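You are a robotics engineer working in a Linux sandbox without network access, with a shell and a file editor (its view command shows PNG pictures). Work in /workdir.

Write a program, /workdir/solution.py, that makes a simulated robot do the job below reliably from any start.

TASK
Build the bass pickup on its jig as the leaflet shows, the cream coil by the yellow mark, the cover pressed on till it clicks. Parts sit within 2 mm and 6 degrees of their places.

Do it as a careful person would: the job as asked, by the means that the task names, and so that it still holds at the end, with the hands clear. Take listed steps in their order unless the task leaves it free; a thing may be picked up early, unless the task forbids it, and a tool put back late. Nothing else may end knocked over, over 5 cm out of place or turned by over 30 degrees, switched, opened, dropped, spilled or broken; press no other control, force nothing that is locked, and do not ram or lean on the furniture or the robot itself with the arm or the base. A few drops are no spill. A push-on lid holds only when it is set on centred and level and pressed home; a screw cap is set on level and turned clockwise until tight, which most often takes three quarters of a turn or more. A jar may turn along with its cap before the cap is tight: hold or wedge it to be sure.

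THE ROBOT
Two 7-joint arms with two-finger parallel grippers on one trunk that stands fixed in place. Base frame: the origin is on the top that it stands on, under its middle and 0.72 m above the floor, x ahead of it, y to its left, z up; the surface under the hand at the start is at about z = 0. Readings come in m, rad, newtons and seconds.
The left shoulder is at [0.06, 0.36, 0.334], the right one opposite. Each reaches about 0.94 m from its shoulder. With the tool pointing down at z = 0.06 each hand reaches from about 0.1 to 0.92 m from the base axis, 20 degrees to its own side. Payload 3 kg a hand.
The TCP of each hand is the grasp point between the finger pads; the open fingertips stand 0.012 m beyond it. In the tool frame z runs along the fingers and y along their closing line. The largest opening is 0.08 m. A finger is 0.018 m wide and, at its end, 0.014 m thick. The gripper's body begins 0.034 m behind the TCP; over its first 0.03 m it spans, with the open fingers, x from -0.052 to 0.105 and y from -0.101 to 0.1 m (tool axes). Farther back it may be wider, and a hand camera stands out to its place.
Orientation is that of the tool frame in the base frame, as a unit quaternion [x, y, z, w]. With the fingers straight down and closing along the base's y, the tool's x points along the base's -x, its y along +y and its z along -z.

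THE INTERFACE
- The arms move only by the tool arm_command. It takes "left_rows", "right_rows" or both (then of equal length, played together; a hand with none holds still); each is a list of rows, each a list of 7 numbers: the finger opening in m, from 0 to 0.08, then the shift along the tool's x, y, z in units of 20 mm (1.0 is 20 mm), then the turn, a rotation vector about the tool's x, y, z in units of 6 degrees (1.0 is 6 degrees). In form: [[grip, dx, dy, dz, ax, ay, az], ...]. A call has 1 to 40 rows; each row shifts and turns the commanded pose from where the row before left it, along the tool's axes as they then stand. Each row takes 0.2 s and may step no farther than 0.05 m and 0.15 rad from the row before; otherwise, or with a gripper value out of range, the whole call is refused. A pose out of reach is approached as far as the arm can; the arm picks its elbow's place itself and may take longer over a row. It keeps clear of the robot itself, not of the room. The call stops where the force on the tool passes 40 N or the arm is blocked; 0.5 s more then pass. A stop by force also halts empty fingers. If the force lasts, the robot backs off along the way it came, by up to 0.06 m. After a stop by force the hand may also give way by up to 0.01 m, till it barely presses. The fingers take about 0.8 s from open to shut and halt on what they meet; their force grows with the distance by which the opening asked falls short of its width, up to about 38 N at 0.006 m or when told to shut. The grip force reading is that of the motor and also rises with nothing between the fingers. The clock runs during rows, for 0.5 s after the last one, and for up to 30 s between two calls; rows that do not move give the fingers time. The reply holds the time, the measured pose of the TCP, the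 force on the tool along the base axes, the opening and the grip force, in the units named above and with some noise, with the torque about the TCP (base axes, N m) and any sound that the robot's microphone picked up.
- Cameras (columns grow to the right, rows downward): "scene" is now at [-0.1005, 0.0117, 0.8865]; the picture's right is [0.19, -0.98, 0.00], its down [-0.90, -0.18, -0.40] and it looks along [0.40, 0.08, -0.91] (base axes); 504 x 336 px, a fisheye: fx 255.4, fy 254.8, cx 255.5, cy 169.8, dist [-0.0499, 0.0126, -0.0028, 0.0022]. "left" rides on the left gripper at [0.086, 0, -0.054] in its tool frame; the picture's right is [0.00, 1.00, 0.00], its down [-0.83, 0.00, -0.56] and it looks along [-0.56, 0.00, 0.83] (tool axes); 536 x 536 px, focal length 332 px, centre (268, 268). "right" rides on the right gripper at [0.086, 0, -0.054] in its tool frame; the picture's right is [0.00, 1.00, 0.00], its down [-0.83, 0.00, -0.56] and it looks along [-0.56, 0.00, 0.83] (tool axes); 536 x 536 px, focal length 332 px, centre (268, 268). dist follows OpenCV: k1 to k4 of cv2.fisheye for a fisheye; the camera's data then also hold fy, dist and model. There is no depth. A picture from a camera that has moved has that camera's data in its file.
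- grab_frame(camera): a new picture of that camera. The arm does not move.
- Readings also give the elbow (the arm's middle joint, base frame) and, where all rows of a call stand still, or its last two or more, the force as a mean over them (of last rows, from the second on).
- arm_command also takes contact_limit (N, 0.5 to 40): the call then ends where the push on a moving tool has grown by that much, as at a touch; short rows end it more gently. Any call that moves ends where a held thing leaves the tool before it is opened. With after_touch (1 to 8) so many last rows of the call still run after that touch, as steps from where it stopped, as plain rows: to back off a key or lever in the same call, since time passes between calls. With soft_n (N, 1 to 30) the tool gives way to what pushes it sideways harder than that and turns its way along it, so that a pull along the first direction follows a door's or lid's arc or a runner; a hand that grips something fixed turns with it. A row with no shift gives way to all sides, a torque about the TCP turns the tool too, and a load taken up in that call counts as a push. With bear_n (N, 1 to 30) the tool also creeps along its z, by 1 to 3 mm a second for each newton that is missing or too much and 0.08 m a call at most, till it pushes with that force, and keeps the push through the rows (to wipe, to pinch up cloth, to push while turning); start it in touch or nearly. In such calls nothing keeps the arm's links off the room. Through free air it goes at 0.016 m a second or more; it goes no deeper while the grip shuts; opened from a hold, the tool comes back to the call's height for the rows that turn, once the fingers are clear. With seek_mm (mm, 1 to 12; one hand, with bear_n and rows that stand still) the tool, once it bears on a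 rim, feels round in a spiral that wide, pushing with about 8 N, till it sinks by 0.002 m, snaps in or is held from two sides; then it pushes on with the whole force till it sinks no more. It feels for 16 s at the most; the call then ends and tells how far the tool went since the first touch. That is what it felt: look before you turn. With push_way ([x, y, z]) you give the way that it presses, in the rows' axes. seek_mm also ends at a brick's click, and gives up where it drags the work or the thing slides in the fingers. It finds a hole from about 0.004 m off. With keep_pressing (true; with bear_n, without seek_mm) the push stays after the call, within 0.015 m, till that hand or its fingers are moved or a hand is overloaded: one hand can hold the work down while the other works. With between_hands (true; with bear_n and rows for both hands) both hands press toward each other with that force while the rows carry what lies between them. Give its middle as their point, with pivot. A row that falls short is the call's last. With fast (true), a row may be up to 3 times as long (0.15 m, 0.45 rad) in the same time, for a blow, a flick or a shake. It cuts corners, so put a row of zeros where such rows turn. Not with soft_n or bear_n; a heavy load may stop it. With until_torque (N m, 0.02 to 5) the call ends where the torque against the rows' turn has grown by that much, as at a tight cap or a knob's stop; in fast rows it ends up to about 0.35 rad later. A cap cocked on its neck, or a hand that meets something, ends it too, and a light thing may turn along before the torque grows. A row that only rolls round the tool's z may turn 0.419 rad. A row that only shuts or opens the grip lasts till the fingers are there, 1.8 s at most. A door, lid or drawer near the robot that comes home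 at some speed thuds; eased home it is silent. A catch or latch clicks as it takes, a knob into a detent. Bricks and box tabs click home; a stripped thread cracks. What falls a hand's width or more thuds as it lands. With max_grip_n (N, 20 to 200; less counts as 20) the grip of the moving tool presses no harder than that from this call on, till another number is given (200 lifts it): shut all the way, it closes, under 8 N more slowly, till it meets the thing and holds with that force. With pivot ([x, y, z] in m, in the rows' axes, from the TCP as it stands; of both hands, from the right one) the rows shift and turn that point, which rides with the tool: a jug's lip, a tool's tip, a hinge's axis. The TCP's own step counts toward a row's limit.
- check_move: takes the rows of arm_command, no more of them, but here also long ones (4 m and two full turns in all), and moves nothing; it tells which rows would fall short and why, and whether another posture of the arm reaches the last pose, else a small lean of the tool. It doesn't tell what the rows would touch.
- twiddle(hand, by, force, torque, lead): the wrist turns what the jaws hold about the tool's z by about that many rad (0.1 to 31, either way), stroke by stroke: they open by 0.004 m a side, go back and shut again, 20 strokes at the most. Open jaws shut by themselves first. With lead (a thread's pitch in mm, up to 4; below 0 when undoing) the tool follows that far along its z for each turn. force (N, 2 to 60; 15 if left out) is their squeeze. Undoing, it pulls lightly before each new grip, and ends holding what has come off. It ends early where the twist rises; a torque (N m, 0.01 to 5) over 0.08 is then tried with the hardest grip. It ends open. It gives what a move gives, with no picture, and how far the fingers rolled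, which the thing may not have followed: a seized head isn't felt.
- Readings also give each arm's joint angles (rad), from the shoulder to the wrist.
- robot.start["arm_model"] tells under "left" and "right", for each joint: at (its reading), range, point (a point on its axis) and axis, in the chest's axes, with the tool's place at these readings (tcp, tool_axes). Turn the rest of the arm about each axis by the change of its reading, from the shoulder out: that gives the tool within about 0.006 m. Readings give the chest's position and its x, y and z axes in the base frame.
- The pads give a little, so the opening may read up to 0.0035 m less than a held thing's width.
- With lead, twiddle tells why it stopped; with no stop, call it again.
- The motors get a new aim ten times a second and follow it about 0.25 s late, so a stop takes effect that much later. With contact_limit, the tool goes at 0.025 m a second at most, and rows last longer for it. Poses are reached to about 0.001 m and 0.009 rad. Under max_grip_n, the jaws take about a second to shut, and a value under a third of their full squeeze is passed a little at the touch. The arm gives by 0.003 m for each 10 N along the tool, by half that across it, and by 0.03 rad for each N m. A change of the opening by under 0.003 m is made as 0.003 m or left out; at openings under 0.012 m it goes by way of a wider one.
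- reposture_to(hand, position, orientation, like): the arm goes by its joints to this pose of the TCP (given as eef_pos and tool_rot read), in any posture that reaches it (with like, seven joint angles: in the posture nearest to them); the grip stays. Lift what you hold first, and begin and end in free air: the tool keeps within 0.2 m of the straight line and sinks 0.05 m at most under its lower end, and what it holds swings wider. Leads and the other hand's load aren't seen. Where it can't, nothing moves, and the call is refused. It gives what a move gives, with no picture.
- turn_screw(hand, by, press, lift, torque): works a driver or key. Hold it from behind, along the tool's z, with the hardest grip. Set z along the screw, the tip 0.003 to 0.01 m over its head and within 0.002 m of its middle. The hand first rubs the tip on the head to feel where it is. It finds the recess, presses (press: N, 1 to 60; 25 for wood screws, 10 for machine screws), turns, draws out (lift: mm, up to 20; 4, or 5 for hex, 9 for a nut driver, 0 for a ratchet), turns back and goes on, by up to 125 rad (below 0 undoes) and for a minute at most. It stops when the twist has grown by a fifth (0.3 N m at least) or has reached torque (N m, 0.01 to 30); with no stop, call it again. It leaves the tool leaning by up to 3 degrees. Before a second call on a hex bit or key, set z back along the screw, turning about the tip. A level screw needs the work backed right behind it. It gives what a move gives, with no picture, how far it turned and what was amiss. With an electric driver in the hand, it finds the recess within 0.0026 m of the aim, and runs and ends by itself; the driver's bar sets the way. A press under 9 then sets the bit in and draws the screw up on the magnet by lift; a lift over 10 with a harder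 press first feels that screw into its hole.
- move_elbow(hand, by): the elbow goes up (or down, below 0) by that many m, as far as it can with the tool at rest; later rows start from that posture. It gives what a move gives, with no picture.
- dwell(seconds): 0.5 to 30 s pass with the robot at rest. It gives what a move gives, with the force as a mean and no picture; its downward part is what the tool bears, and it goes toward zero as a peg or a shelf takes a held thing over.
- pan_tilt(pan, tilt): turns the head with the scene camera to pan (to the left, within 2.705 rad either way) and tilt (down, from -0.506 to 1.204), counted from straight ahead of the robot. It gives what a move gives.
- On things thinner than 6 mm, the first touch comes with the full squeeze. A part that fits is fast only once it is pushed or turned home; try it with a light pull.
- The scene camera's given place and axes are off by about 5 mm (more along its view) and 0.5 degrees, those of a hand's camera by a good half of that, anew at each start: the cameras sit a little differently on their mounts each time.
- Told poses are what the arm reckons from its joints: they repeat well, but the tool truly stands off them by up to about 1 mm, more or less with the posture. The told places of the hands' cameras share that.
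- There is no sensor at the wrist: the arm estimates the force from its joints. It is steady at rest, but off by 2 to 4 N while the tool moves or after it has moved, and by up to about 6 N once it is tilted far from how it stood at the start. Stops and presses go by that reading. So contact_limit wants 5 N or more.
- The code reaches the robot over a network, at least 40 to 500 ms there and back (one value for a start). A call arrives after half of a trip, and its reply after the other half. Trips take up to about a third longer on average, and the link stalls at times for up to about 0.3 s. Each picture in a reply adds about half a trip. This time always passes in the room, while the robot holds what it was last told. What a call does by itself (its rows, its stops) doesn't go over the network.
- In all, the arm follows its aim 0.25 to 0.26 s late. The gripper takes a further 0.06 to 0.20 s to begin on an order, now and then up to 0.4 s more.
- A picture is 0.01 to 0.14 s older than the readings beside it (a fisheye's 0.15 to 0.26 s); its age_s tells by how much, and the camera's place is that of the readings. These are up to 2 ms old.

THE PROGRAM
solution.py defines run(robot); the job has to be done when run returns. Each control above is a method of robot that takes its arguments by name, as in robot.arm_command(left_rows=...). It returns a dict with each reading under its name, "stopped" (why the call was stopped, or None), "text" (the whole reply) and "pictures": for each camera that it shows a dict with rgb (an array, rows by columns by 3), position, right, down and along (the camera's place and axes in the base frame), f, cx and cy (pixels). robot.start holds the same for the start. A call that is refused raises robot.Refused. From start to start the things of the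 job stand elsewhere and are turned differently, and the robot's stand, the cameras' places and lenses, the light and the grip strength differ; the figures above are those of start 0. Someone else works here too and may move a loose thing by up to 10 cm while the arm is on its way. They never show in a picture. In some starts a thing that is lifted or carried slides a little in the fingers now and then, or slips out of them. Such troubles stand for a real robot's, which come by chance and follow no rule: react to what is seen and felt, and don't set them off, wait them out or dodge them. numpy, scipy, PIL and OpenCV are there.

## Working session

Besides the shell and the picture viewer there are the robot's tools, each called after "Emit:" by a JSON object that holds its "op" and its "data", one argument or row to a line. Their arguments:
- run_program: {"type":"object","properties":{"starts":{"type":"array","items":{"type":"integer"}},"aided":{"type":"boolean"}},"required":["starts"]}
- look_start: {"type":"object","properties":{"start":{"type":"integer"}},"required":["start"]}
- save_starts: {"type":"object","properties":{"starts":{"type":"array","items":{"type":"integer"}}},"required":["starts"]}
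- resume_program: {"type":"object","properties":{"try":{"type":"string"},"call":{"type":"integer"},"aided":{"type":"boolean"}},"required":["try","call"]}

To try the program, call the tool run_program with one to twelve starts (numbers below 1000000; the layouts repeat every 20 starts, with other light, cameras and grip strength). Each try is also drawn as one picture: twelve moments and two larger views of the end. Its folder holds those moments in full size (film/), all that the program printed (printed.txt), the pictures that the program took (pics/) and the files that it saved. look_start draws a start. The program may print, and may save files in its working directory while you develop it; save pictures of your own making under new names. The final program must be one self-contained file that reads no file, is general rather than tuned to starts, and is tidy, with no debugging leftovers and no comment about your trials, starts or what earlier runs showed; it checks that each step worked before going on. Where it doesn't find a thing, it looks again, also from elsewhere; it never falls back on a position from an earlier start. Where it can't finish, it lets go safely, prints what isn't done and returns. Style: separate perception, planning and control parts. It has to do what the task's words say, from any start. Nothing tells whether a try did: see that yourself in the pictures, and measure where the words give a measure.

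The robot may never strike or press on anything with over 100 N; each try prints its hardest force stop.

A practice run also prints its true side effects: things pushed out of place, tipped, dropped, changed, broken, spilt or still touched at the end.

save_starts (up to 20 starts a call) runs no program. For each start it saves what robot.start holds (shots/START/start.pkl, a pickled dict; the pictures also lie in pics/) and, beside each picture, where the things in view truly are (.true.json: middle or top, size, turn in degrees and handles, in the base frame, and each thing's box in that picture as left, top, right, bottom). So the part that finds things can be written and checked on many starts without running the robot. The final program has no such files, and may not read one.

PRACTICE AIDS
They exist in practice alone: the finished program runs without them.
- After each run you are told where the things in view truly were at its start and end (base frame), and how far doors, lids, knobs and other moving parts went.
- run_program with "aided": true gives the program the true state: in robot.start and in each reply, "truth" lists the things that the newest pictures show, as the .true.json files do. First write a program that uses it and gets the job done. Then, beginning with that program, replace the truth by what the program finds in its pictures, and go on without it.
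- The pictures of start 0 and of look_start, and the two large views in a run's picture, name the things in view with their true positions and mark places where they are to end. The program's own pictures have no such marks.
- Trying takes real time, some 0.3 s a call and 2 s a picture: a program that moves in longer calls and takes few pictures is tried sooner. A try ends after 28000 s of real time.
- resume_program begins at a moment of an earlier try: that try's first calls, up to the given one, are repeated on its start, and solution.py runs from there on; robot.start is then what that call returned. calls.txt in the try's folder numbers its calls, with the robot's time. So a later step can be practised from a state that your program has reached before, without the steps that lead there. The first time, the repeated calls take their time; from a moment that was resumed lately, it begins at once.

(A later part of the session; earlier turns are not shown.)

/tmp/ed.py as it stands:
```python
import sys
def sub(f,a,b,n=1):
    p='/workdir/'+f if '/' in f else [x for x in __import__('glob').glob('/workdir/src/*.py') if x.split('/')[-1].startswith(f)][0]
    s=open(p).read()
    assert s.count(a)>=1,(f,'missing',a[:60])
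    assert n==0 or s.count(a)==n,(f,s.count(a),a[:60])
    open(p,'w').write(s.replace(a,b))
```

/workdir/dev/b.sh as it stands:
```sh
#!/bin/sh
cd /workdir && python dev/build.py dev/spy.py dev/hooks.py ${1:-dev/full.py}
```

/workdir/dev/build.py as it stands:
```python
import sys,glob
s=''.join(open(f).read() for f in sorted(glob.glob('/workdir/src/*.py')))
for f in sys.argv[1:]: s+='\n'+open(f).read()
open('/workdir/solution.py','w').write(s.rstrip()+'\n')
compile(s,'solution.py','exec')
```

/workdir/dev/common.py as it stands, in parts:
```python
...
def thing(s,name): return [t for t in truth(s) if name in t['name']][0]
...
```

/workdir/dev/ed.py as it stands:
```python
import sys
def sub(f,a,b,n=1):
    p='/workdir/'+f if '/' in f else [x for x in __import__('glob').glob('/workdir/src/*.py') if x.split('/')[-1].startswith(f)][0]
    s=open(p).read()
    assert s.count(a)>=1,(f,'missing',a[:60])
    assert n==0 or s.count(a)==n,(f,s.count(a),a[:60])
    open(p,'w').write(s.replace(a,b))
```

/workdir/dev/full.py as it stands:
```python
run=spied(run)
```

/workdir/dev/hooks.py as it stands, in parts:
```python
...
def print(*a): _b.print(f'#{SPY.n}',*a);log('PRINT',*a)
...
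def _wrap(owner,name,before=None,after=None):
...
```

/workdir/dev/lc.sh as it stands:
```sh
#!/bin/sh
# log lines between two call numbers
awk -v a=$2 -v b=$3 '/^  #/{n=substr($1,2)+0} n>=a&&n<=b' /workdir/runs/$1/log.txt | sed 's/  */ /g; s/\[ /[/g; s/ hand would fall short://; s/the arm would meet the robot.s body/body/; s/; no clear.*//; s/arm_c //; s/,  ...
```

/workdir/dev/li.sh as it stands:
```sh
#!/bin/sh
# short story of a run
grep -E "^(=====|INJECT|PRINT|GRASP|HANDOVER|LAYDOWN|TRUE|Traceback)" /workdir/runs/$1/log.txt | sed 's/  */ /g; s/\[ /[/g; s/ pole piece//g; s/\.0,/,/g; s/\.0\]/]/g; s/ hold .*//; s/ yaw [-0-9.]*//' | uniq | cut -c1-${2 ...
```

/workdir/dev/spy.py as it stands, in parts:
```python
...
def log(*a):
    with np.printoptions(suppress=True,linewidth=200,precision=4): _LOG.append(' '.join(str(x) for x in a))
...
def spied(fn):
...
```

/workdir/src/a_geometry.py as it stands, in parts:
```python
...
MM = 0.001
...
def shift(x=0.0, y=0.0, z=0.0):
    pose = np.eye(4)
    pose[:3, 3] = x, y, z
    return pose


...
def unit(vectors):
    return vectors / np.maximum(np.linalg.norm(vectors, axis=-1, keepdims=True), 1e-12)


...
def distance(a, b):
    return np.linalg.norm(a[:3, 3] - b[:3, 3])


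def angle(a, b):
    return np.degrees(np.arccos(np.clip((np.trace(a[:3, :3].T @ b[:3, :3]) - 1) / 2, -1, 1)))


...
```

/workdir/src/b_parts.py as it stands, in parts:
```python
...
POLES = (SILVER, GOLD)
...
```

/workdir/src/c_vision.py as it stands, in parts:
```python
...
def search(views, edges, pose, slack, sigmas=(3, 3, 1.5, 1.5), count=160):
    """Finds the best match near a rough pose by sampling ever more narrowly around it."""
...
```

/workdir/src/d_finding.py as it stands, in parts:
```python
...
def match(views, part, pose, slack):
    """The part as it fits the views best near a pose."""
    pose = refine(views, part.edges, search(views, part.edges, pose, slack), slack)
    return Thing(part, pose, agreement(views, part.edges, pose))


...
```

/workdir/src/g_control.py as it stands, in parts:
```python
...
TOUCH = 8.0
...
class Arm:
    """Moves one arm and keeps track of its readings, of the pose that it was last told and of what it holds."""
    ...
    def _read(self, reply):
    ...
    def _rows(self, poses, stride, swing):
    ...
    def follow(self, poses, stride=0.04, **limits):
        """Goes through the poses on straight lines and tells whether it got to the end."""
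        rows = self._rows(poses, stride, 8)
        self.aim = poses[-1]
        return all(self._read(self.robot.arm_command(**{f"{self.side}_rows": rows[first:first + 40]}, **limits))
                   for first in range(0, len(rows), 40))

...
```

Emit:
{"op": "run_program", "data": {
  "starts": [41,42,45,46,47,49,54,56,60,63,71,77]
}}

```text
start 41: the program ran to its end; ended at 738 s after 521 calls; force stops 0; side effects: none; picture: runs/033_start41/film.png
truly, at the start (base frame, m): pickup base plate middle [0.265, 0.275, 0.02], turned -90.0 degrees; ferrite bar middle [0.265, 0.16, 0.019], turned -90.0 degrees; cream coil middle [0.398, 0.288, 0.013], turned 123.0 degrees; silver pole piece middle [0.348, -0.214, 0.005], turned -91.0 degrees; silver pole piece middle [0.342, -0.29, 0.011], turned 2.0 degrees; silver pole piece middle [0.248, -0.239, 0.019], turned -90.0 degrees; silver pole piece middle [0.21, -0.285, 0.019], turned 75.0 degrees; red coil middle [0.328, 0.243, 0.015], turned 97.0 degrees; gold pole piece middle [0.247, -0.171, 0.019], turned -10.0 degrees; gold pole piece middle [0.209, -0.248, 0.019], turned 95.0 degrees; gold pole piece middle [0.308, -0.296, 0.019], turned -67.0 degrees; pickup cover middle [0.27, -0.347, 0.019], turned 0.0 degrees; pedal leaflet middle [0.604, -0.07, 0.133], turned -90.0 degrees; boom microphone middle [0.48, -0.22, 0.287], turned 90.0 degrees; pickup jig middle [0.29, -0.03, 0.027], turned -90.0 degrees; coil board middle [0.305, 0.22, 0.008], turned -90.0 degrees
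truly, at the end (base frame, m): cream coil middle [0.278, -0.03, 0.035], turned 90.0 degrees; silver pole piece middle [0.278, -0.058, 0.033], turned 63.0 degrees; silver pole piece middle [0.278, -0.02, 0.033], turned 28.0 degrees; silver pole piece middle [0.278, -0.001, 0.033], turned -91.0 degrees; silver pole piece middle [0.278, -0.04, 0.033], turned 99.0 degrees; red coil middle [0.303, -0.03, 0.035], turned 90.0 degrees; gold pole piece middle [0.303, -0.039, 0.033], turned -168.0 degrees; gold pole piece middle [0.302, -0.059, 0.033], turned -10.0 degrees; gold pole piece middle [0.303, -0.02, 0.033], turned 110.0 degrees; gold pole piece middle [0.303, -0.001, 0.033], turned -66.0 degrees; pickup cover middle [0.29, -0.03, 0.032], turned 90.0 degrees; pickup jig middle [0.29, -0.03, 0.027], turned -90.0 degrees; pole board middle [0.27, -0.265, 0.008], turned -90.0 degrees; boom microphone middle [0.48, -0.22, 0.287], turned 90.0 degrees; coil board middle [0.305, 0.22, 0.008], turned -90.0 degrees; pedal leaflet middle [0.604, -0.07, 0.133], turned -90.0 degrees
#521 The pickup is built.

start 42: the program ran to its end; ended at 863 s after 535 calls; force stops 0; side effects: none; picture: runs/033_start42/film.png
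truly, at the start (base frame, m): pickup base plate middle [0.276, 0.375, 0.02], turned -91.0 degrees; ferrite bar middle [0.273, 0.26, 0.019], turned -91.0 degrees; cream coil middle [0.371, 0.303, 0.015], turned -10.0 degrees; red coil middle [0.373, 0.201, 0.015], turned -29.0 degrees; pickup cover middle [0.287, -0.254, 0.019], turned -175.0 degrees; boom microphone middle [0.48, -0.12, 0.287], turned 90.0 degrees; pedal leaflet middle [0.604, 0.03, 0.133], turned -90.0 degrees; pickup jig middle [0.29, 0.07, 0.027], turned -90.0 degrees; coil board middle [0.314, 0.319, 0.008], turned -91.0 degrees; pole board middle [0.276, -0.159, 0.008], turned -90.0 degrees; pickup leaflet middle [0.604, 0.455, 0.133], turned -90.0 degrees
truly, at the end (base frame, m): cream coil middle [0.278, 0.069, 0.035], turned -90.0 degrees; silver pole piece middle [0.278, 0.098, 0.033], turned -153.0 degrees; silver pole piece middle [0.278, 0.059, 0.033], turned -153.0 degrees; silver pole piece middle [0.278, 0.079, 0.033], turned 153.0 degrees; silver pole piece middle [0.278, 0.041, 0.033], turned -45.0 degrees; red coil middle [0.302, 0.069, 0.035], turned -90.0 degrees; gold pole piece middle [0.302, 0.041, 0.033], turned 45.0 degrees; gold pole piece middle [0.302, 0.059, 0.033], turned -118.0 degrees; gold pole piece middle [0.302, 0.098, 0.033], turned 27.0 degrees; gold pole piece middle [0.302, 0.079, 0.033], turned -91.0 degrees; pickup cover middle [0.29, 0.069, 0.032], turned -90.0 degrees; pickup jig middle [0.29, 0.07, 0.027], turned -90.0 degrees; pole board middle [0.276, -0.159, 0.008], turned -90.0 degrees; boom microphone middle [0.48, -0.12, 0.287], turned 90.0 degrees; coil board middle [0.314, 0.319, 0.008], turned -91.0 degrees; pedal leaflet middle [0.604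, 0.03, 0.133], turned -90.0 degrees
#535 The pickup is built.

start 45: the program ran to its end; ended at 856 s after 586 calls; force stops 1, the hardest at 40 N; side effects: none; picture: runs/033_start45/film.png
truly, at the start (base frame, m): pickup base plate middle [0.265, 0.375, 0.02], turned -90.0 degrees; ferrite bar middle [0.265, 0.26, 0.019], turned -90.0 degrees; cream coil middle [0.375, 0.32, 0.015], turned 154.0 degrees; red coil middle [0.379, 0.205, 0.015], turned 114.0 degrees; gold pole piece middle [0.354, -0.1, 0.011], turned 7.0 degrees; pickup cover middle [0.209, -0.274, 0.017], turned -157.0 degrees; boom microphone middle [0.48, -0.12, 0.287], turned 90.0 degrees; pedal leaflet middle [0.604, 0.03, 0.133], turned -90.0 degrees; pickup jig middle [0.29, 0.07, 0.027], turned -90.0 degrees; pole board middle [0.27, -0.165, 0.008], turned -90.0 degrees; coil board middle [0.305, 0.32, 0.008], turned -90.0 degrees; pickup leaflet middle [0.604, 0.455, 0.133], turned -90.0 degrees
truly, at the end (base frame, m): cream coil middle [0.278, 0.07, 0.035], turned 90.0 degrees; silver pole piece middle [0.278, 0.098, 0.033], turned 9.0 degrees; silver pole piece middle [0.278, 0.06, 0.033], turned 81.0 degrees; silver pole piece middle [0.278, 0.079, 0.033], turned 27.0 degrees; silver pole piece middle [0.278, 0.041, 0.033], turned -115.0 degrees; red coil middle [0.302, 0.07, 0.035], turned 90.0 degrees; gold pole piece middle [0.302, 0.041, 0.033], turned 85.0 degrees; gold pole piece middle [0.303, 0.098, 0.033], turned 7.0 degrees; gold pole piece middle [0.302, 0.079, 0.033], turned -90.0 degrees; gold pole piece middle [0.303, 0.061, 0.033], turned -153.0 degrees; pickup cover middle [0.29, 0.07, 0.032], turned -90.0 degrees; pickup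 jig middle [0.29, 0.07, 0.027], turned -90.0 degrees; pole board middle [0.27, -0.165, 0.008], turned -90.0 degrees; boom microphone middle [0.48, -0.12, 0.287], turned 90.0 degrees; coil board middle [0.305, 0.32, 0.008], turned -90.0 degrees; pedal leaflet middle [0.604, 0.03, 0.133], turned -90.0 degrees
#586 The pickup is built.

start 46: the program ran to its end; ended at 998 s after 673 calls; force stops 0; side effects: none; picture: runs/033_start46/film.png
truly, at the start (base frame, m): pickup base plate middle [0.265, 0.34, 0.02], turned -85.0 degrees; ferrite bar middle [0.274, 0.225, 0.019], turned -85.0 degrees; cream coil middle [0.404, 0.321, 0.01], turned -85.0 degrees; silver pole piece middle [0.356, -0.16, 0.011], turned 177.0 degrees; silver pole piece middle [0.364, -0.192, 0.011], turned -46.0 degrees; red coil middle [0.37, 0.236, 0.015], turned -172.0 degrees; gold pole piece middle [0.324, -0.162, 0.019], turned -83.0 degrees; pickup cover middle [0.291, -0.258, 0.019], turned -93.0 degrees; boom microphone middle [0.48, -0.12, 0.287], turned 90.0 degrees; pedal leaflet middle [0.604, 0.03, 0.133], turned -90.0 degrees; pickup jig middle [0.29, 0.07, 0.027], turned -90.0 degrees; pole board middle [0.27, -0.165, 0.008], turned -90.0 degrees; coil board middle [0.309, 0.288, 0.008], turned -85.0 degrees; pickup leaflet middle [0.596, 0.457, 0.133], turned -91.0 degrees
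truly, at the end (base frame, m): cream coil middle [0.278, 0.07, 0.035], turned -90.0 degrees; silver pole piece middle [0.278, 0.061, 0.033], turned -153.0 degrees; silver pole piece middle [0.278, 0.079, 0.033], turned -48.0 degrees; silver pole piece middle [0.278, 0.041, 0.033], turned -46.0 degrees; silver pole piece middle [0.278, 0.099, 0.033], turned -92.0 degrees; red coil middle [0.302, 0.07, 0.035], turned -90.0 degrees; gold pole piece middle [0.302, 0.061, 0.033], turned 119.0 degrees; gold pole piece middle [0.302, 0.042, 0.033], turned -83.0 degrees; gold pole piece middle [0.302, 0.08, 0.033], turned -170.0 degrees; gold pole piece middle [0.302, 0.099, 0.033], turned 142.0 degrees; pickup cover middle [0.29, 0.07, 0.032], turned -90.0 degrees; pickup jig middle [0.29, 0.07, 0.027], turned -90.0 degrees; coil board middle [0.307, 0.288, 0.008], turned -85.0 degrees; pole board middle [0.27, -0.165, 0.008], turned -90.0 degrees; boom microphone middle [0.48, -0.12, 0.287], turned 90.0 degrees; pedal leaflet middle [0.604, 0.03, 0.133], turned -90.0 degrees
#269 Setback: the cream coil needs another grasp.
#610 Setback: the gold pole piece is not where it was.
#673 The pickup is built.

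start 47: the program ran to its end; ended at 922 s after 534 calls; force stops 0; side effects: none; picture: runs/033_start47/film.png
truly, at the start (base frame, m): pickup base plate middle [0.265, 0.375, 0.02], turned -90.0 degrees; ferrite bar middle [0.265, 0.26, 0.019], turned -90.0 degrees; cream coil middle [0.35, 0.378, 0.015], turned -90.0 degrees; silver pole piece middle [0.357, -0.061, 0.005], turned -71.0 degrees; silver pole piece middle [0.356, -0.215, 0.011], turned 173.0 degrees; red coil middle [0.376, 0.18, 0.007], turned -171.0 degrees; pickup cover middle [0.244, -0.254, 0.019], turned -141.0 degrees; boom microphone middle [0.48, -0.12, 0.287], turned 90.0 degrees; pickup leaflet middle [0.604, 0.455, 0.133], turned -90.0 degrees; pedal leaflet middle [0.604, 0.03, 0.133], turned -90.0 degrees; pole board middle [0.27, -0.165, 0.008], turned -90.0 degrees; coil board middle [0.305, 0.32, 0.008], turned -90.0 degrees
truly, at the end (base frame, m): cream coil middle [0.278, 0.07, 0.035], turned -90.0 degrees; silver pole piece middle [0.278, 0.042, 0.033], turned -27.0 degrees; silver pole piece middle [0.278, 0.06, 0.033], turned 171.0 degrees; silver pole piece middle [0.278, 0.079, 0.033], turned 27.0 degrees; silver pole piece middle [0.278, 0.098, 0.033], turned -89.0 degrees; red coil middle [0.302, 0.07, 0.035], turned -90.0 degrees; gold pole piece middle [0.302, 0.042, 0.033], turned -146.0 degrees; gold pole piece middle [0.303, 0.06, 0.033], turned 174.0 degrees; gold pole piece middle [0.303, 0.099, 0.033], turned 45.0 degrees; gold pole piece middle [0.303, 0.08, 0.033], turned -63.0 degrees; pickup cover middle [0.29, 0.07, 0.032], turned -90.0 degrees; pickup jig middle [0.29, 0.07, 0.027], turned -90.0 degrees; pole board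 middle [0.27, -0.165, 0.008], turned -90.0 degrees; boom microphone middle [0.48, -0.12, 0.287], turned 90.0 degrees; coil board middle [0.305, 0.318, 0.008], turned -90.0 degrees; pedal leaflet middle [0.604, 0.03, 0.133], turned -90.0 degrees
#534 The pickup is built.

start 49: the program ran to its end; ended at 769 s after 523 calls; force stops 0; side effects: none; picture: runs/033_start49/film.png
truly, at the start (base frame, m): pickup base plate middle [0.265, 0.352, 0.02], turned -84.0 degrees; ferrite bar middle [0.278, 0.238, 0.019], turned -84.0 degrees; cream coil middle [0.384, 0.357, 0.015], turned -39.0 degrees; red coil middle [0.396, 0.235, 0.015], turned 110.0 degrees; pickup cover middle [0.212, -0.263, 0.018], turned 52.0 degrees; boom microphone middle [0.48, -0.12, 0.287], turned 90.0 degrees; pedal leaflet middle [0.604, 0.03, 0.133], turned -90.0 degrees; pickup jig middle [0.29, 0.07, 0.027], turned -90.0 degrees; coil board middle [0.311, 0.302, 0.008], turned -84.0 degrees; pole board middle [0.264, -0.157, 0.008], turned -90.0 degrees
truly, at the end (base frame, m): cream coil middle [0.278, 0.07, 0.035], turned -90.0 degrees; silver pole piece middle [0.278, 0.08, 0.033], turned 7.0 degrees; silver pole piece middle [0.278, 0.042, 0.033], turned 140.0 degrees; silver pole piece middle [0.278, 0.061, 0.033], turned -63.0 degrees; silver pole piece middle [0.278, 0.099, 0.033], turned 75.0 degrees; red coil middle [0.302, 0.07, 0.035], turned 90.0 degrees; gold pole piece middle [0.302, 0.08, 0.033], turned -9.0 degrees; gold pole piece middle [0.302, 0.099, 0.033], turned -172.0 degrees; gold pole piece middle [0.302, 0.061, 0.033], turned 143.0 degrees; gold pole piece middle [0.303, 0.041, 0.033], turned -89.0 degrees; pickup cover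 middle [0.291, 0.07, 0.032], turned 90.0 degrees; pickup jig middle [0.29, 0.07, 0.027], turned -90.0 degrees; pole board middle [0.264, -0.157, 0.008], turned -90.0 degrees; coil board middle [0.311, 0.302, 0.008], turned -84.0 degrees; boom microphone middle [0.48, -0.12, 0.287], turned 90.0 degrees; pedal leaflet middle [0.604, 0.03, 0.133], turned -90.0 degrees
#523 The pickup is built.

start 54: the program ran to its end; ended at 915 s after 653 calls; force stops 1, the hardest at 40 N; side effects: none; picture: runs/033_start54/film.png
truly, at the start (base frame, m): pickup base plate middle [0.265, 0.375, 0.02], turned -90.0 degrees; ferrite bar middle [0.265, 0.26, 0.019], turned -90.0 degrees; cream coil middle [0.402, 0.309, 0.011], turned -85.0 degrees; red coil middle [0.331, 0.176, 0.007], turned -172.0 degrees; pickup cover middle [0.317, -0.262, 0.017], turned 70.0 degrees; boom microphone middle [0.48, -0.12, 0.287], turned 90.0 degrees; pedal leaflet middle [0.604, 0.03, 0.133], turned -90.0 degrees; pickup jig middle [0.29, 0.07, 0.027], turned -90.0 degrees; coil board middle [0.305, 0.32, 0.008], turned -90.0 degrees; pole board middle [0.27, -0.165, 0.008], turned -90.0 degrees; pickup leaflet middle [0.604, 0.455, 0.133], turned -90.0 degrees
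truly, at the end (base frame, m): cream coil middle [0.278, 0.07, 0.035], turned -90.0 degrees; silver pole piece middle [0.278, 0.041, 0.033], turned -123.0 degrees; silver pole piece middle [0.278, 0.098, 0.033], turned -134.0 degrees; silver pole piece middle [0.278, 0.079, 0.033], turned 27.0 degrees; silver pole piece middle [0.278, 0.06, 0.033], turned -115.0 degrees; red coil middle [0.302, 0.069, 0.035], turned -89.0 degrees; gold pole piece middle [0.302, 0.098, 0.033], turned -7.0 degrees; gold pole piece middle [0.302, 0.06, 0.033], turned -151.0 degrees; gold pole piece middle [0.302, 0.079, 0.033], turned 46.0 degrees; gold pole piece middle [0.303, 0.041, 0.033], turned 62.0 degrees; pickup cover middle [0.291, 0.07, 0.032], turned 90.0 degrees; pickup jig middle [0.29, 0.07, 0.027], turned -90.0 degrees; pole board middle [0.27, -0.165, 0.008], turned -90.0 degrees; boom microphone middle [0.48, -0.12, 0.287], turned 90.0 degrees; coil board middle [0.305, 0.32, 0.008], turned -90.0 degrees; pedal leaflet middle [0.604, 0.03, 0.133], turned -90.0 degrees
#169 Setback: the cream coil needs another grasp.
#653 The pickup is built.

start 56: the program ran to its end; ended at 930 s after 627 calls; force stops 0; side effects: none; picture: runs/033_start56/film.png
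truly, at the start (base frame, m): pickup base plate middle [0.232, 0.325, 0.02], turned -86.0 degrees; ferrite bar middle [0.241, 0.211, 0.019], turned -86.0 degrees; cream coil middle [0.317, 0.335, 0.015], turned -86.0 degrees; red coil middle [0.347, 0.142, 0.012], turned 43.0 degrees; gold pole piece middle [0.292, -0.172, 0.011], turned 76.0 degrees; gold pole piece middle [0.292, -0.215, 0.011], turned 125.0 degrees; pickup cover middle [0.22, -0.297, 0.019], turned 0.0 degrees; boom microphone middle [0.43, -0.17, 0.287], turned 90.0 degrees; pedal leaflet middle [0.554, -0.02, 0.133], turned -90.0 degrees; pickup jig middle [0.24, 0.02, 0.027], turned -90.0 degrees; pole board middle [0.22, -0.215, 0.008], turned -90.0 degrees
truly, at the end (base frame, m): cream coil middle [0.228, 0.019, 0.035], turned -90.0 degrees; silver pole piece middle [0.229, 0.01, 0.033], turned -107.0 degrees; silver pole piece middle [0.229, 0.029, 0.033], turned -21.0 degrees; silver pole piece middle [0.228, -0.009, 0.033], turned -118.0 degrees; silver pole piece middle [0.229, 0.048, 0.033], turned 99.0 degrees; red coil middle [0.252, 0.02, 0.035], turned 90.0 degrees; gold pole piece middle [0.253, 0.01, 0.033], turned 77.0 degrees; gold pole piece middle [0.253, 0.03, 0.033], turned 125.0 degrees; gold pole piece middle [0.253, -0.008, 0.033], turned 101.0 degrees; gold pole piece middle [0.253, 0.048, 0.033], turned -97.0 degrees; pickup cover middle [0.24, 0.019, 0.032], turned 90.0 degrees; pickup jig middle [0.24, 0.02, 0.027], turned -90.0 degrees; pole board middle [0.22, -0.215, 0.008], turned -90.0 degrees; boom microphone middle [0.43, -0.17, 0.287], turned 90.0 degrees; coil board middle [0.277, 0.273, 0.008], turned -86.0 degrees; pedal leaflet middle [0.554,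 -0.02, 0.133], turned -90.0 degrees
#627 The pickup is built.

start 60: the program ran to its end; ended at 784 s after 540 calls; force stops 0; side effects: none; picture: runs/033_start60/film.png
truly, at the start (base frame, m): pickup base plate middle [0.268, 0.339, 0.02], turned -87.0 degrees; ferrite bar middle [0.273, 0.224, 0.019], turned -87.0 degrees; cream coil middle [0.364, 0.311, 0.015], turned -9.0 degrees; red coil middle [0.394, 0.197, 0.015], turned -106.0 degrees; pickup cover middle [0.306, -0.258, 0.019], turned 121.0 degrees; boom microphone middle [0.48, -0.12, 0.287], turned 90.0 degrees; pedal leaflet middle [0.604, 0.03, 0.133], turned -90.0 degrees; pickup jig middle [0.29, 0.07, 0.027], turned -90.0 degrees; coil board middle [0.31, 0.286, 0.008], turned -87.0 degrees; pickup leaflet middle [0.604, 0.455, 0.133], turned -90.0 degrees; pole board middle [0.27, -0.165, 0.008], turned -90.0 degrees
truly, at the end (base frame, m): cream coil middle [0.278, 0.07, 0.035], turned -90.0 degrees; silver pole piece middle [0.278, 0.08, 0.033], turned 27.0 degrees; silver pole piece middle [0.278, 0.099, 0.033], turned -81.0 degrees; silver pole piece middle [0.278, 0.061, 0.033], turned 34.0 degrees; silver pole piece middle [0.278, 0.042, 0.033], turned -81.0 degrees; red coil middle [0.302, 0.07, 0.035], turned -90.0 degrees; gold pole piece middle [0.302, 0.061, 0.033], turned -173.0 degrees; gold pole piece middle [0.302, 0.099, 0.033], turned -52.0 degrees; gold pole piece middle [0.302, 0.08, 0.033], turned -91.0 degrees; gold pole piece middle [0.303, 0.041, 0.033], turned 122.0 degrees; pickup cover middle [0.29, 0.07, 0.032], turned 90.0 degrees; pickup jig middle [0.29, 0.07, 0.027], turned -90.0 degrees; coil board middle [0.31,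 0.286, 0.008], turned -87.0 degrees; pole board middle [0.27, -0.165, 0.008], turned -90.0 degrees; boom microphone middle [0.48, -0.12, 0.287], turned 90.0 degrees; pedal leaflet middle [0.604, 0.03, 0.133], turned -90.0 degrees
#540 The pickup is built.

start 63: the program ran to its end; ended at 750 s after 512 calls; force stops 0; side effects: none; picture: runs/033_start63/film.png
truly, at the start (base frame, m): pickup base plate middle [0.265, 0.275, 0.02], turned -90.0 degrees; ferrite bar middle [0.265, 0.16, 0.019], turned -90.0 degrees; cream coil middle [0.397, 0.218, 0.013], turned -22.0 degrees; silver pole piece middle [0.328, -0.282, 0.019], turned -92.0 degrees; red coil middle [0.377, 0.118, 0.015], turned -9.0 degrees; gold pole piece middle [0.336, -0.222, 0.019], turned 26.0 degrees; gold pole piece middle [0.298, -0.236, 0.019], turned -89.0 degrees; gold pole piece middle [0.299, -0.27, 0.019], turned -89.0 degrees; pickup cover middle [0.278, -0.345, 0.019], turned 1.0 degrees; boom microphone middle [0.48, -0.22, 0.287], turned 90.0 degrees; pedal leaflet middle [0.604, -0.07, 0.133], turned -90.0 degrees; pickup jig middle [0.29, -0.03, 0.027], turned -90.0 degrees; pole board middle [0.276, -0.263, 0.008], turned -89.0 degrees
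truly, at the end (base frame, m): cream coil middle [0.278, -0.029, 0.035], turned -90.0 degrees; silver pole piece middle [0.278, -0.02, 0.033], turned 45.0 degrees; silver pole piece middle [0.278, -0.039, 0.033], turned -84.0 degrees; silver pole piece middle [0.278, -0.058, 0.033], turned -9.0 degrees; silver pole piece middle [0.278, -0.001, 0.033], turned -82.0 degrees; red coil middle [0.302, -0.03, 0.035], turned -91.0 degrees; gold pole piece middle [0.302, -0.04, 0.033], turned -159.0 degrees; gold pole piece middle [0.302, -0.021, 0.033], turned 26.0 degrees; gold pole piece middle [0.302, -0.059, 0.033], turned -89.0 degrees; gold pole piece middle [0.302, -0.002, 0.033], turned -87.0 degrees; pickup cover middle [0.29, -0.031, 0.032], turned 90.0 degrees; pickup jig middle [0.29, -0.03, 0.027], turned -90.0 degrees; pole board middle [0.276, -0.263, 0.008], turned -89.0 degrees; boom microphone middle [0.48, -0.22, 0.287], turned 90.0 degrees; coil board middle [0.305, 0.22, 0.008], turned -90.0 degrees; pedal leaflet middle [0.604, -0.07, 0.133], turned -90.0 degrees
#512 The pickup is built.

start 71: the program ran to its end; ended at 717 s after 529 calls; force stops 0; side effects: none; picture: runs/033_start71/film.png
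truly, at the start (base frame, m): pickup base plate middle [0.226, 0.292, 0.02], turned -83.0 degrees; ferrite bar middle [0.239, 0.178, 0.019], turned -83.0 degrees; cream coil middle [0.31, 0.305, 0.015], turned -83.0 degrees; red coil middle [0.346, 0.16, 0.015], turned -69.0 degrees; pickup cover middle [0.253, -0.314, 0.019], turned 41.0 degrees; boom microphone middle [0.43, -0.17, 0.287], turned 90.0 degrees; pedal leaflet middle [0.554, -0.02, 0.133], turned -90.0 degrees; pickup jig middle [0.24, 0.02, 0.027], turned -90.0 degrees; pole board middle [0.22, -0.215, 0.008], turned -90.0 degrees; coil board middle [0.272, 0.242, 0.008], turned -83.0 degrees
truly, at the end (base frame, m): cream coil middle [0.227, 0.02, 0.035], turned -90.0 degrees; silver pole piece middle [0.228, 0.049, 0.033], turned 10.0 degrees; silver pole piece middle [0.228, 0.03, 0.033], turned 21.0 degrees; silver pole piece middle [0.228, 0.011, 0.033], turned -135.0 degrees; silver pole piece middle [0.228, -0.009, 0.033], turned 135.0 degrees; red coil middle [0.252, 0.021, 0.035], turned -90.0 degrees; gold pole piece middle [0.252, 0.03, 0.033], turned 152.0 degrees; gold pole piece middle [0.253, 0.049, 0.033], turned -11.0 degrees; gold pole piece middle [0.253, 0.011, 0.033], turned -63.0 degrees; gold pole piece middle [0.252, -0.008, 0.033], turned 167.0 degrees; pickup cover middle [0.24, 0.02, 0.032], turned 90.0 degrees; pickup jig middle [0.24, 0.02, 0.027], turned -90.0 degrees; coil board middle [0.272, 0.242, 0.008], turned -83.0 degrees; pole board middle [0.22, -0.215, 0.008], turned -90.0 degrees; boom microphone middle [0.43, -0.17, 0.287], turned 90.0 degrees; pedal leaflet middle [0.554, -0.02, 0.133], turned -90.0 degrees
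#529 The pickup is built.

start 77: the program ran to its end; ended at 927 s after 602 calls; force stops 0; side effects: none; picture: runs/033_start77/film.png
truly, at the start (base frame, m): pickup base plate middle [0.252, 0.302, 0.02], turned -75.0 degrees; ferrite bar middle [0.281, 0.19, 0.019], turned -75.0 degrees; cream coil middle [0.352, 0.307, 0.015], turned 12.0 degrees; red coil middle [0.396, 0.242, 0.015], turned 67.0 degrees; pickup cover middle [0.225, -0.304, 0.019], turned 120.0 degrees; boom microphone middle [0.48, -0.17, 0.287], turned 90.0 degrees; pedal leaflet middle [0.604, -0.02, 0.133], turned -90.0 degrees; pickup jig middle [0.29, 0.02, 0.027], turned -90.0 degrees; coil board middle [0.305, 0.259, 0.008], turned -75.0 degrees; pole board middle [0.27, -0.215, 0.008], turned -90.0 degrees; pickup leaflet middle [0.604, 0.405, 0.133], turned -90.0 degrees
truly, at the end (base frame, m): cream coil middle [0.278, 0.019, 0.035], turned 90.0 degrees; silver pole piece middle [0.278, 0.048, 0.033], turned 136.0 degrees; silver pole piece middle [0.278, -0.009, 0.033], turned 156.0 degrees; silver pole piece middle [0.278, 0.029, 0.033], turned -171.0 degrees; silver pole piece middle [0.278, 0.01, 0.033], turned 135.0 degrees; red coil middle [0.302, 0.019, 0.035], turned 90.0 degrees; gold pole piece middle [0.302, 0.029, 0.033], turned 80.0 degrees; gold pole piece middle [0.303, 0.048, 0.033], turned -153.0 degrees; gold pole piece middle [0.302, 0.01, 0.033], turned -90.0 degrees; gold pole piece middle [0.302, -0.009, 0.033], turned 65.0 degrees; pickup cover middle [0.29, 0.02, 0.032], turned 90.0 degrees; pickup jig middle [0.29, 0.02, 0.027], turned -90.0 degrees; pole board middle [0.27, -0.215, 0.008], turned -90.0 degrees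; coil board middle [0.305, 0.259, 0.008], turned -75.0 degrees; boom microphone middle [0.48, -0.17, 0.287], turned 90.0 degrees; pedal leaflet middle [0.604, -0.02, 0.133], turned -90.0 degrees
#602 The pickup is built.
```

```bash
cd /workdir; for s in 45 54; do n=$(grep -m1 "passed its limit" runs/033_start$s/log.txt | sed 's/ *#\([0-9]*\).*/\1/'); sh dev/lc.sh 033_start$s $((n-2)) $((n+1)) 200 | sed 's/ q \[[^]]*\]//'; echo; done; for s in 46 54 56; do echo "--- $s"; sh dev/li.sh 033_start$s 110 | grep -v "^=====" | grep -v "silver\|gold"; done
```

```text
SECOND True 0.62 [0.06 -0.09 0.11 0.5 -0. 0. ] 
 #470 l t=679.8 [309.8 -17.8 12.9] F [0.1 -3.5 0.7] gap 24.0 0.1 {'cl': 8.0} stopped in row 11 (left hand): the force on the tool passed its limit at 40 N (the
GRASP left gold pole piece [309.2 -28.3 4.6] s1.14 to the other hand cost 3.7 open 23.5 pitch 4 hold [9. -0. 9.] head -89
 #471 l t=681.3 [309.8 -17.8 12.9] F [0.2 -3.58 0.66] gap 8.4 32.6 stops so far: 1 the hardest at 40 N

SECOND True 0.67 [0.02 0.18 0.17 0.02 0. 0. ] 
 #477 l t=669.3 [279.7 -20.6 12.3] F [1.6 0.2 2.7] gap 24.0 0.1 {'cl': 8.0} stopped in row 11 (left hand): the force on the tool passed its limit at 40 N (the r
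GRASP left gold pole piece [280.2 -30.5 4.7] s1.14 to the other hand cost 3.1 open 23.5 pitch 0 hold [10. -0. 8.] head -91
 #478 l t=670.9 [279.6 -20.5 12.3] F [1.37 0.0 0.49] gap 8.4 35.2 stops so far: 1 the hardest at 40 N

--- 46
GRASP right base plate [264.3 338.8 15.8] s0.51 to the jig cost 1.6 open 62.0 pitch 0
GRASP right ferrite bar [273.7 224.7 15.8] s0.53 to the jig cost 0.1 open 26.0 pitch 0
PRINT Setback: the cream coil needs another grasp.
GRASP right cream coil [400.8 320.6 3.9] s0.61 to the table cost 6.3 open 37.5 pitch 0
LAYDOWN
GRASP right cream coil [4.09e+02 4.00e-01 -4.00e-01] s0.71 to the jig cost 1.0 open 37.5 pitch 0
GRASP right red coil [369.4 235.5 7.5] s0.75 to the jig cost 0.9 open 37.5 pitch 0
GRASP left cover [290. -257.3 8.1] s0.59 to the jig cost 0.0 open 68.0 pitch 0
PRINT The pickup is built.
--- 54
GRASP right base plate [265.8 374.6 15.8] s0.64 to the jig cost 2.4 open 62.0 pitch 0
GRASP right ferrite bar [265.6 259.9 15.8] s0.62 to the jig cost 0.0 open 26.0 pitch 0
PRINT Setback: the cream coil needs another grasp.
GRASP right cream coil [400.3 308.2 4.9] s0.59 to the table cost 7.1 open 32.7 pitch 0
LAYDOWN
GRASP right cream coil [4.209e+02 4.000e-01 -1.000e-01] s0.82 to the jig cost 0.0 open 37.5 pitch 0
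GRASP right red coil [3.315e+02 1.759e+02 -3.000e-01] s0.73 to the jig cost 3.9 open 32.7 pitch 0
HANDOVER
HANDOVER
HANDOVER
GRASP left cover [316.7 -260.1 5.8] s0.69 to the jig cost 0.2 open 68.0 pitch 0
PRINT The pickup is built.
--- 56
GRASP right base plate [232.4 324.6 15.6] s0.59 to the jig cost 8.6 open 62.0 pitch -24
GRASP right ferrite bar [241.1 210.3 15.8] s0.50 to the jig cost 0.0 open 26.0 pitch 0
GRASP right cream coil [316.8 334. 8.1] s0.80 to the jig cost 0.0 open 37.5 pitch 0
GRASP right red coil [346.9 143.4 4.8] s0.81 to the jig cost 0.5 open 37.5 pitch 0
LAYDOWN
HANDOVER
GRASP left cover [220.4 -297.1 8.1] s0.62 to the jig cost 1.1 open 68.0 pitch 0
PRINT The pickup is built.
```

```bash
cd /workdir && grep -h REFUSED runs/02[1-9]*/log.txt runs/03*/log.txt | cut -c1-200 | head; cat dev/inject.py; cd dev && python - <<'E'
from ed import sub
sub('g','''        """Goes toward a pose until the tool touches something, and tells how far short of it that was."""
        return 0.0 if self.follow([pose], stride, contact_limit=TOUCH) else distance(self.pose, pose)''',
'''        """Goes toward a pose, slowly at the end, until the tool touches something, and tells how far short that was."""
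        back = (self.aim - pose)[:3, 3]
        easing = [shift(*unit(back) * left) @ pose for left in np.arange(4, 0, -1) * MM if left < np.linalg.norm(back)]
        return 0.0 if self.follow([*easing, pose], stride, contact_limit=TOUCH) else distance(self.pose, pose)''')
sub('g','''count = int(np.ceil(max(distance(start, pose) / stride, angle(start, pose) / swing, 1e-6)))''','''count = int(np.ceil(max(distance(start, pose) / stride, angle(start, pose) / swing, 1) - 1e-6))''')
E
```

```text
# dev only: drops parts on purpose near the jig
import random as _rnd
_INJ=dict(armed=False,left={})
DROPS={PLATE:2,BAR:2,CREAM:2,RED:2,SILVER:4,GOLD:4,COVER:2}
def _arm_it(s,step):
    n=_INJ['left'].setdefault(step.part,DROPS.get(step.part,0))
    _INJ['armed']=n>0 and (step.part not in POLES or _rnd.random()<0.6);_INJ['part']=step.part;_INJ['job']=s;_INJ['step']=step
_wrap(Job,'insert',before=_arm_it)
_follow=Arm.follow
def _f(self,poses,stride=0.04,**limits):
    if _INJ['armed'] and self.held and not limits:
        seat=(_INJ['job'].bench.jig.pose@_INJ['step'].seat)[:2,3]
        if np.linalg.norm((poses[-1]@self.held.pose)[:2,3]-seat)<0.005:
            _INJ['armed']=False;_INJ['left'][_INJ['part']]-=1
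            d=_rnd.uniform(0,0.08)
            k=next(i for i,p in enumerate(poses) if np.linalg.norm((p@self.held.pose)[:2,3]-seat)<d+0.005)
            rows=self._rows(poses[:k+2],stride,8)
            n=len(self._rows(poses[:k+1],stride,8))
            rows+=[[0]*7]*2
            for r in rows[n-_rnd.randint(0,1):]: r[0]=self.gap+0.008
            log('INJECT',_INJ['part'].name,round(d*1000))
            self.robot.arm_command(**{f"{self.side}_rows":rows})
            self.robot.arm_command(**{f"{self.side}_rows":[[self.gap+0.008,0,0,-1,0,0,0]]})
            r=dict(self.robot.arm_command(**{f"{self.side}_rows":[[0]*7]*3}));r['stopped']='injected'
            return self._read(r)
    return _follow(self,poses,stride,**limits)
Arm.follow=_f
def _tr(r,s,*a):
    p=_INJ.get('part')
    if p: log('TRUE',[(np.round(np.array(t['centre'])*1000).tolist(),t['yaw'],t['tilt']) for t in (SPY.truth or []) if p.name in t['name']])
_wrap(Bench,'take_stock',after=_tr)
_run0=run
def _run1(robot): _INJ.update(armed=False,left={},part=None);_run0(robot)
run=spied(_run1)
```

```bash
cd /workdir/dev && python - <<'E'
from ed import sub
sub('g','''angle(start, pose) / swing, 1) - 1e-6))''','''angle(start, pose) / swing, 1)))''')
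import glob,re
for f in sorted(glob.glob('/workdir/runs/*/log.txt')):
    L=open(f).read().splitlines()
    if any(l.startswith('INJECT') for l in L): continue
    g=None
    for i,l in enumerate(L):
        if l.startswith('GRASP'): g=i
        if 'slipped' in l and g:
            calls=[x for x in L[g:i] if re.match(r'  #\d+ (arm_c|repos)',x)]
            pos=lambda x:re.sub(r' +',' ',re.search(r't=[\d.]+ \[[^]]*\]',x).group(0))
            print(f.split('/')[-2],l[19:32],len(calls),pos(calls[0]),'->',pos(calls[-1]),re.findall(r'row \d+',calls[-1]))
E
```

```text
014_start0 base plate sl 4 t=164.0 [268.4 328.8 57.8] -> t=171.8 [268. 328.6 93.6] ['row 4']
014_start0 silver pole p 5 t=1293.6 [ 180.6 -200.5 42.8] -> t=1304.6 [400.5 -90.9 72.9] ['row 9']
014_start3 red coil slip 5 t=252.3 [378. 117.5 54.3] -> t=260.6 [356.6 74.8 94.2] ['row 4']
014_start3 silver pole p 4 t=483.3 [ 224. -293. 62.] -> t=490.1 [ 224.5 -293.5 95.1] ['row 4']
015_start6 base plate sl 5 t=149.6 [266.6 331. 58.5] -> t=159.9 [399.4 -0.8 58.7] []
021_start6 cream coil sl 4 t=284.9 [409.7 -1.3 44.7] -> t=292.1 [408.8 -0.1 94.2] ['row 5']
024_start18 cream coil sl 4 t=278.5 [401.3 260.3 48.1] -> t=286.5 [395.7 260.6 95.3] ['row 5']
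024_start7 base plate sl 4 t=179.2 [264.4 383.7 58.7] -> t=187.0 [273.5 387. 94.4] ['row 4']
024_start7 silver pole p 8 t=549.4 [366.2 -58.4 43.4] -> t=566.1 [274.2 -26.4 151.4] []
026_start18 cream coil sl 3 t=284.8 [396.4 261.2 19.4] -> t=287.6 [395.1 256.4 94.8] ['row 1']
032_start40 silver pole p 6 t=574.0 [ 182.4 -200.2 13.3] -> t=585.4 [277.9 -24. 146.3] []
032_start48 cream coil sl 2 t=291.2 [380.8 355.7 25.8] -> t=292.8 [381.9 355.4 95. ] ['row 4']
032_start57 cream coil sl 3 t=329.2 [352.8 305.5 21.6] -> t=333.8 [295.4 86.4 94. ] ['row 9']
```

```bash
cd /workdir/dev && cat > inject2.py <<'E'
# dev only: drops parts on purpose at a random moment of the carry
import random as _rnd
_INJ=dict(rows=None,left={},part=None)
def _arm_it(s,g):
    p=g.thing.part;n=_INJ['left'].setdefault(p,2 if p in POLES else 1)
    _INJ['rows']=_rnd.randint(2,16) if n>0 and _rnd.random()<(0.4 if p in POLES else 0.8) else None
    _INJ['part']=p
_wrap(Job,'take',before=_arm_it)
_follow=Arm.follow
def _f(self,poses,stride=0.04,**limits):
    if _INJ['rows'] is not None and self.held and limits: _INJ['rows']=None
    if _INJ['rows'] is not None and self.held:
        rows=self._rows(poses,stride,8);n=_INJ['rows']
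        if n>=len(rows): _INJ['rows']-=len(rows)
        else:
            _INJ['rows']=None;_INJ['left'][_INJ['part']]-=1
            rows=(rows+[[0]*7,[0]*7,[0]*7])[:n+3]
            for r in rows[n:]: r[0]=self.gap+0.008
            log('INJECT',_INJ['part'].name,n)
            self.robot.arm_command(**{f"{self.side}_rows":rows})
            self.robot.arm_command(**{f"{self.side}_rows":[[self.gap+0.008,0,0,-1,0,0,0]]})
            r=dict(self.robot.arm_command(**{f"{self.side}_rows":[[0]*7]*3}));r['stopped']='injected';r['text']+=' left the tool'
            return self._read(r)
    return _follow(self,poses,stride,**limits)
Arm.follow=_f
def _tr(r,s,*a):
    p=_INJ.get('part')
    if p: log('TRUE',[(np.round(np.array(t['centre'])*1000).tolist(),t['yaw'],t['tilt']) for t in (SPY.truth or []) if p.name in t['name']])
_wrap(Bench,'take_stock',after=_tr)
_run0=run
def _run1(robot): _INJ.update(rows=None,left={},part=None);_run0(robot)
run=spied(_run1)
E
sed -i 's/^def print(\*a): .*/def print(*a):\n    if not str(a[0]).startswith("Setback") or "_INJ" not in globals(): _b.print(f"#{SPY.n}",*a)\n    log("PRINT",*a)/' hooks.py; sh b.sh dev/inject2.py; cd ..; python -c "import solution"
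```

```text
(no output)
```

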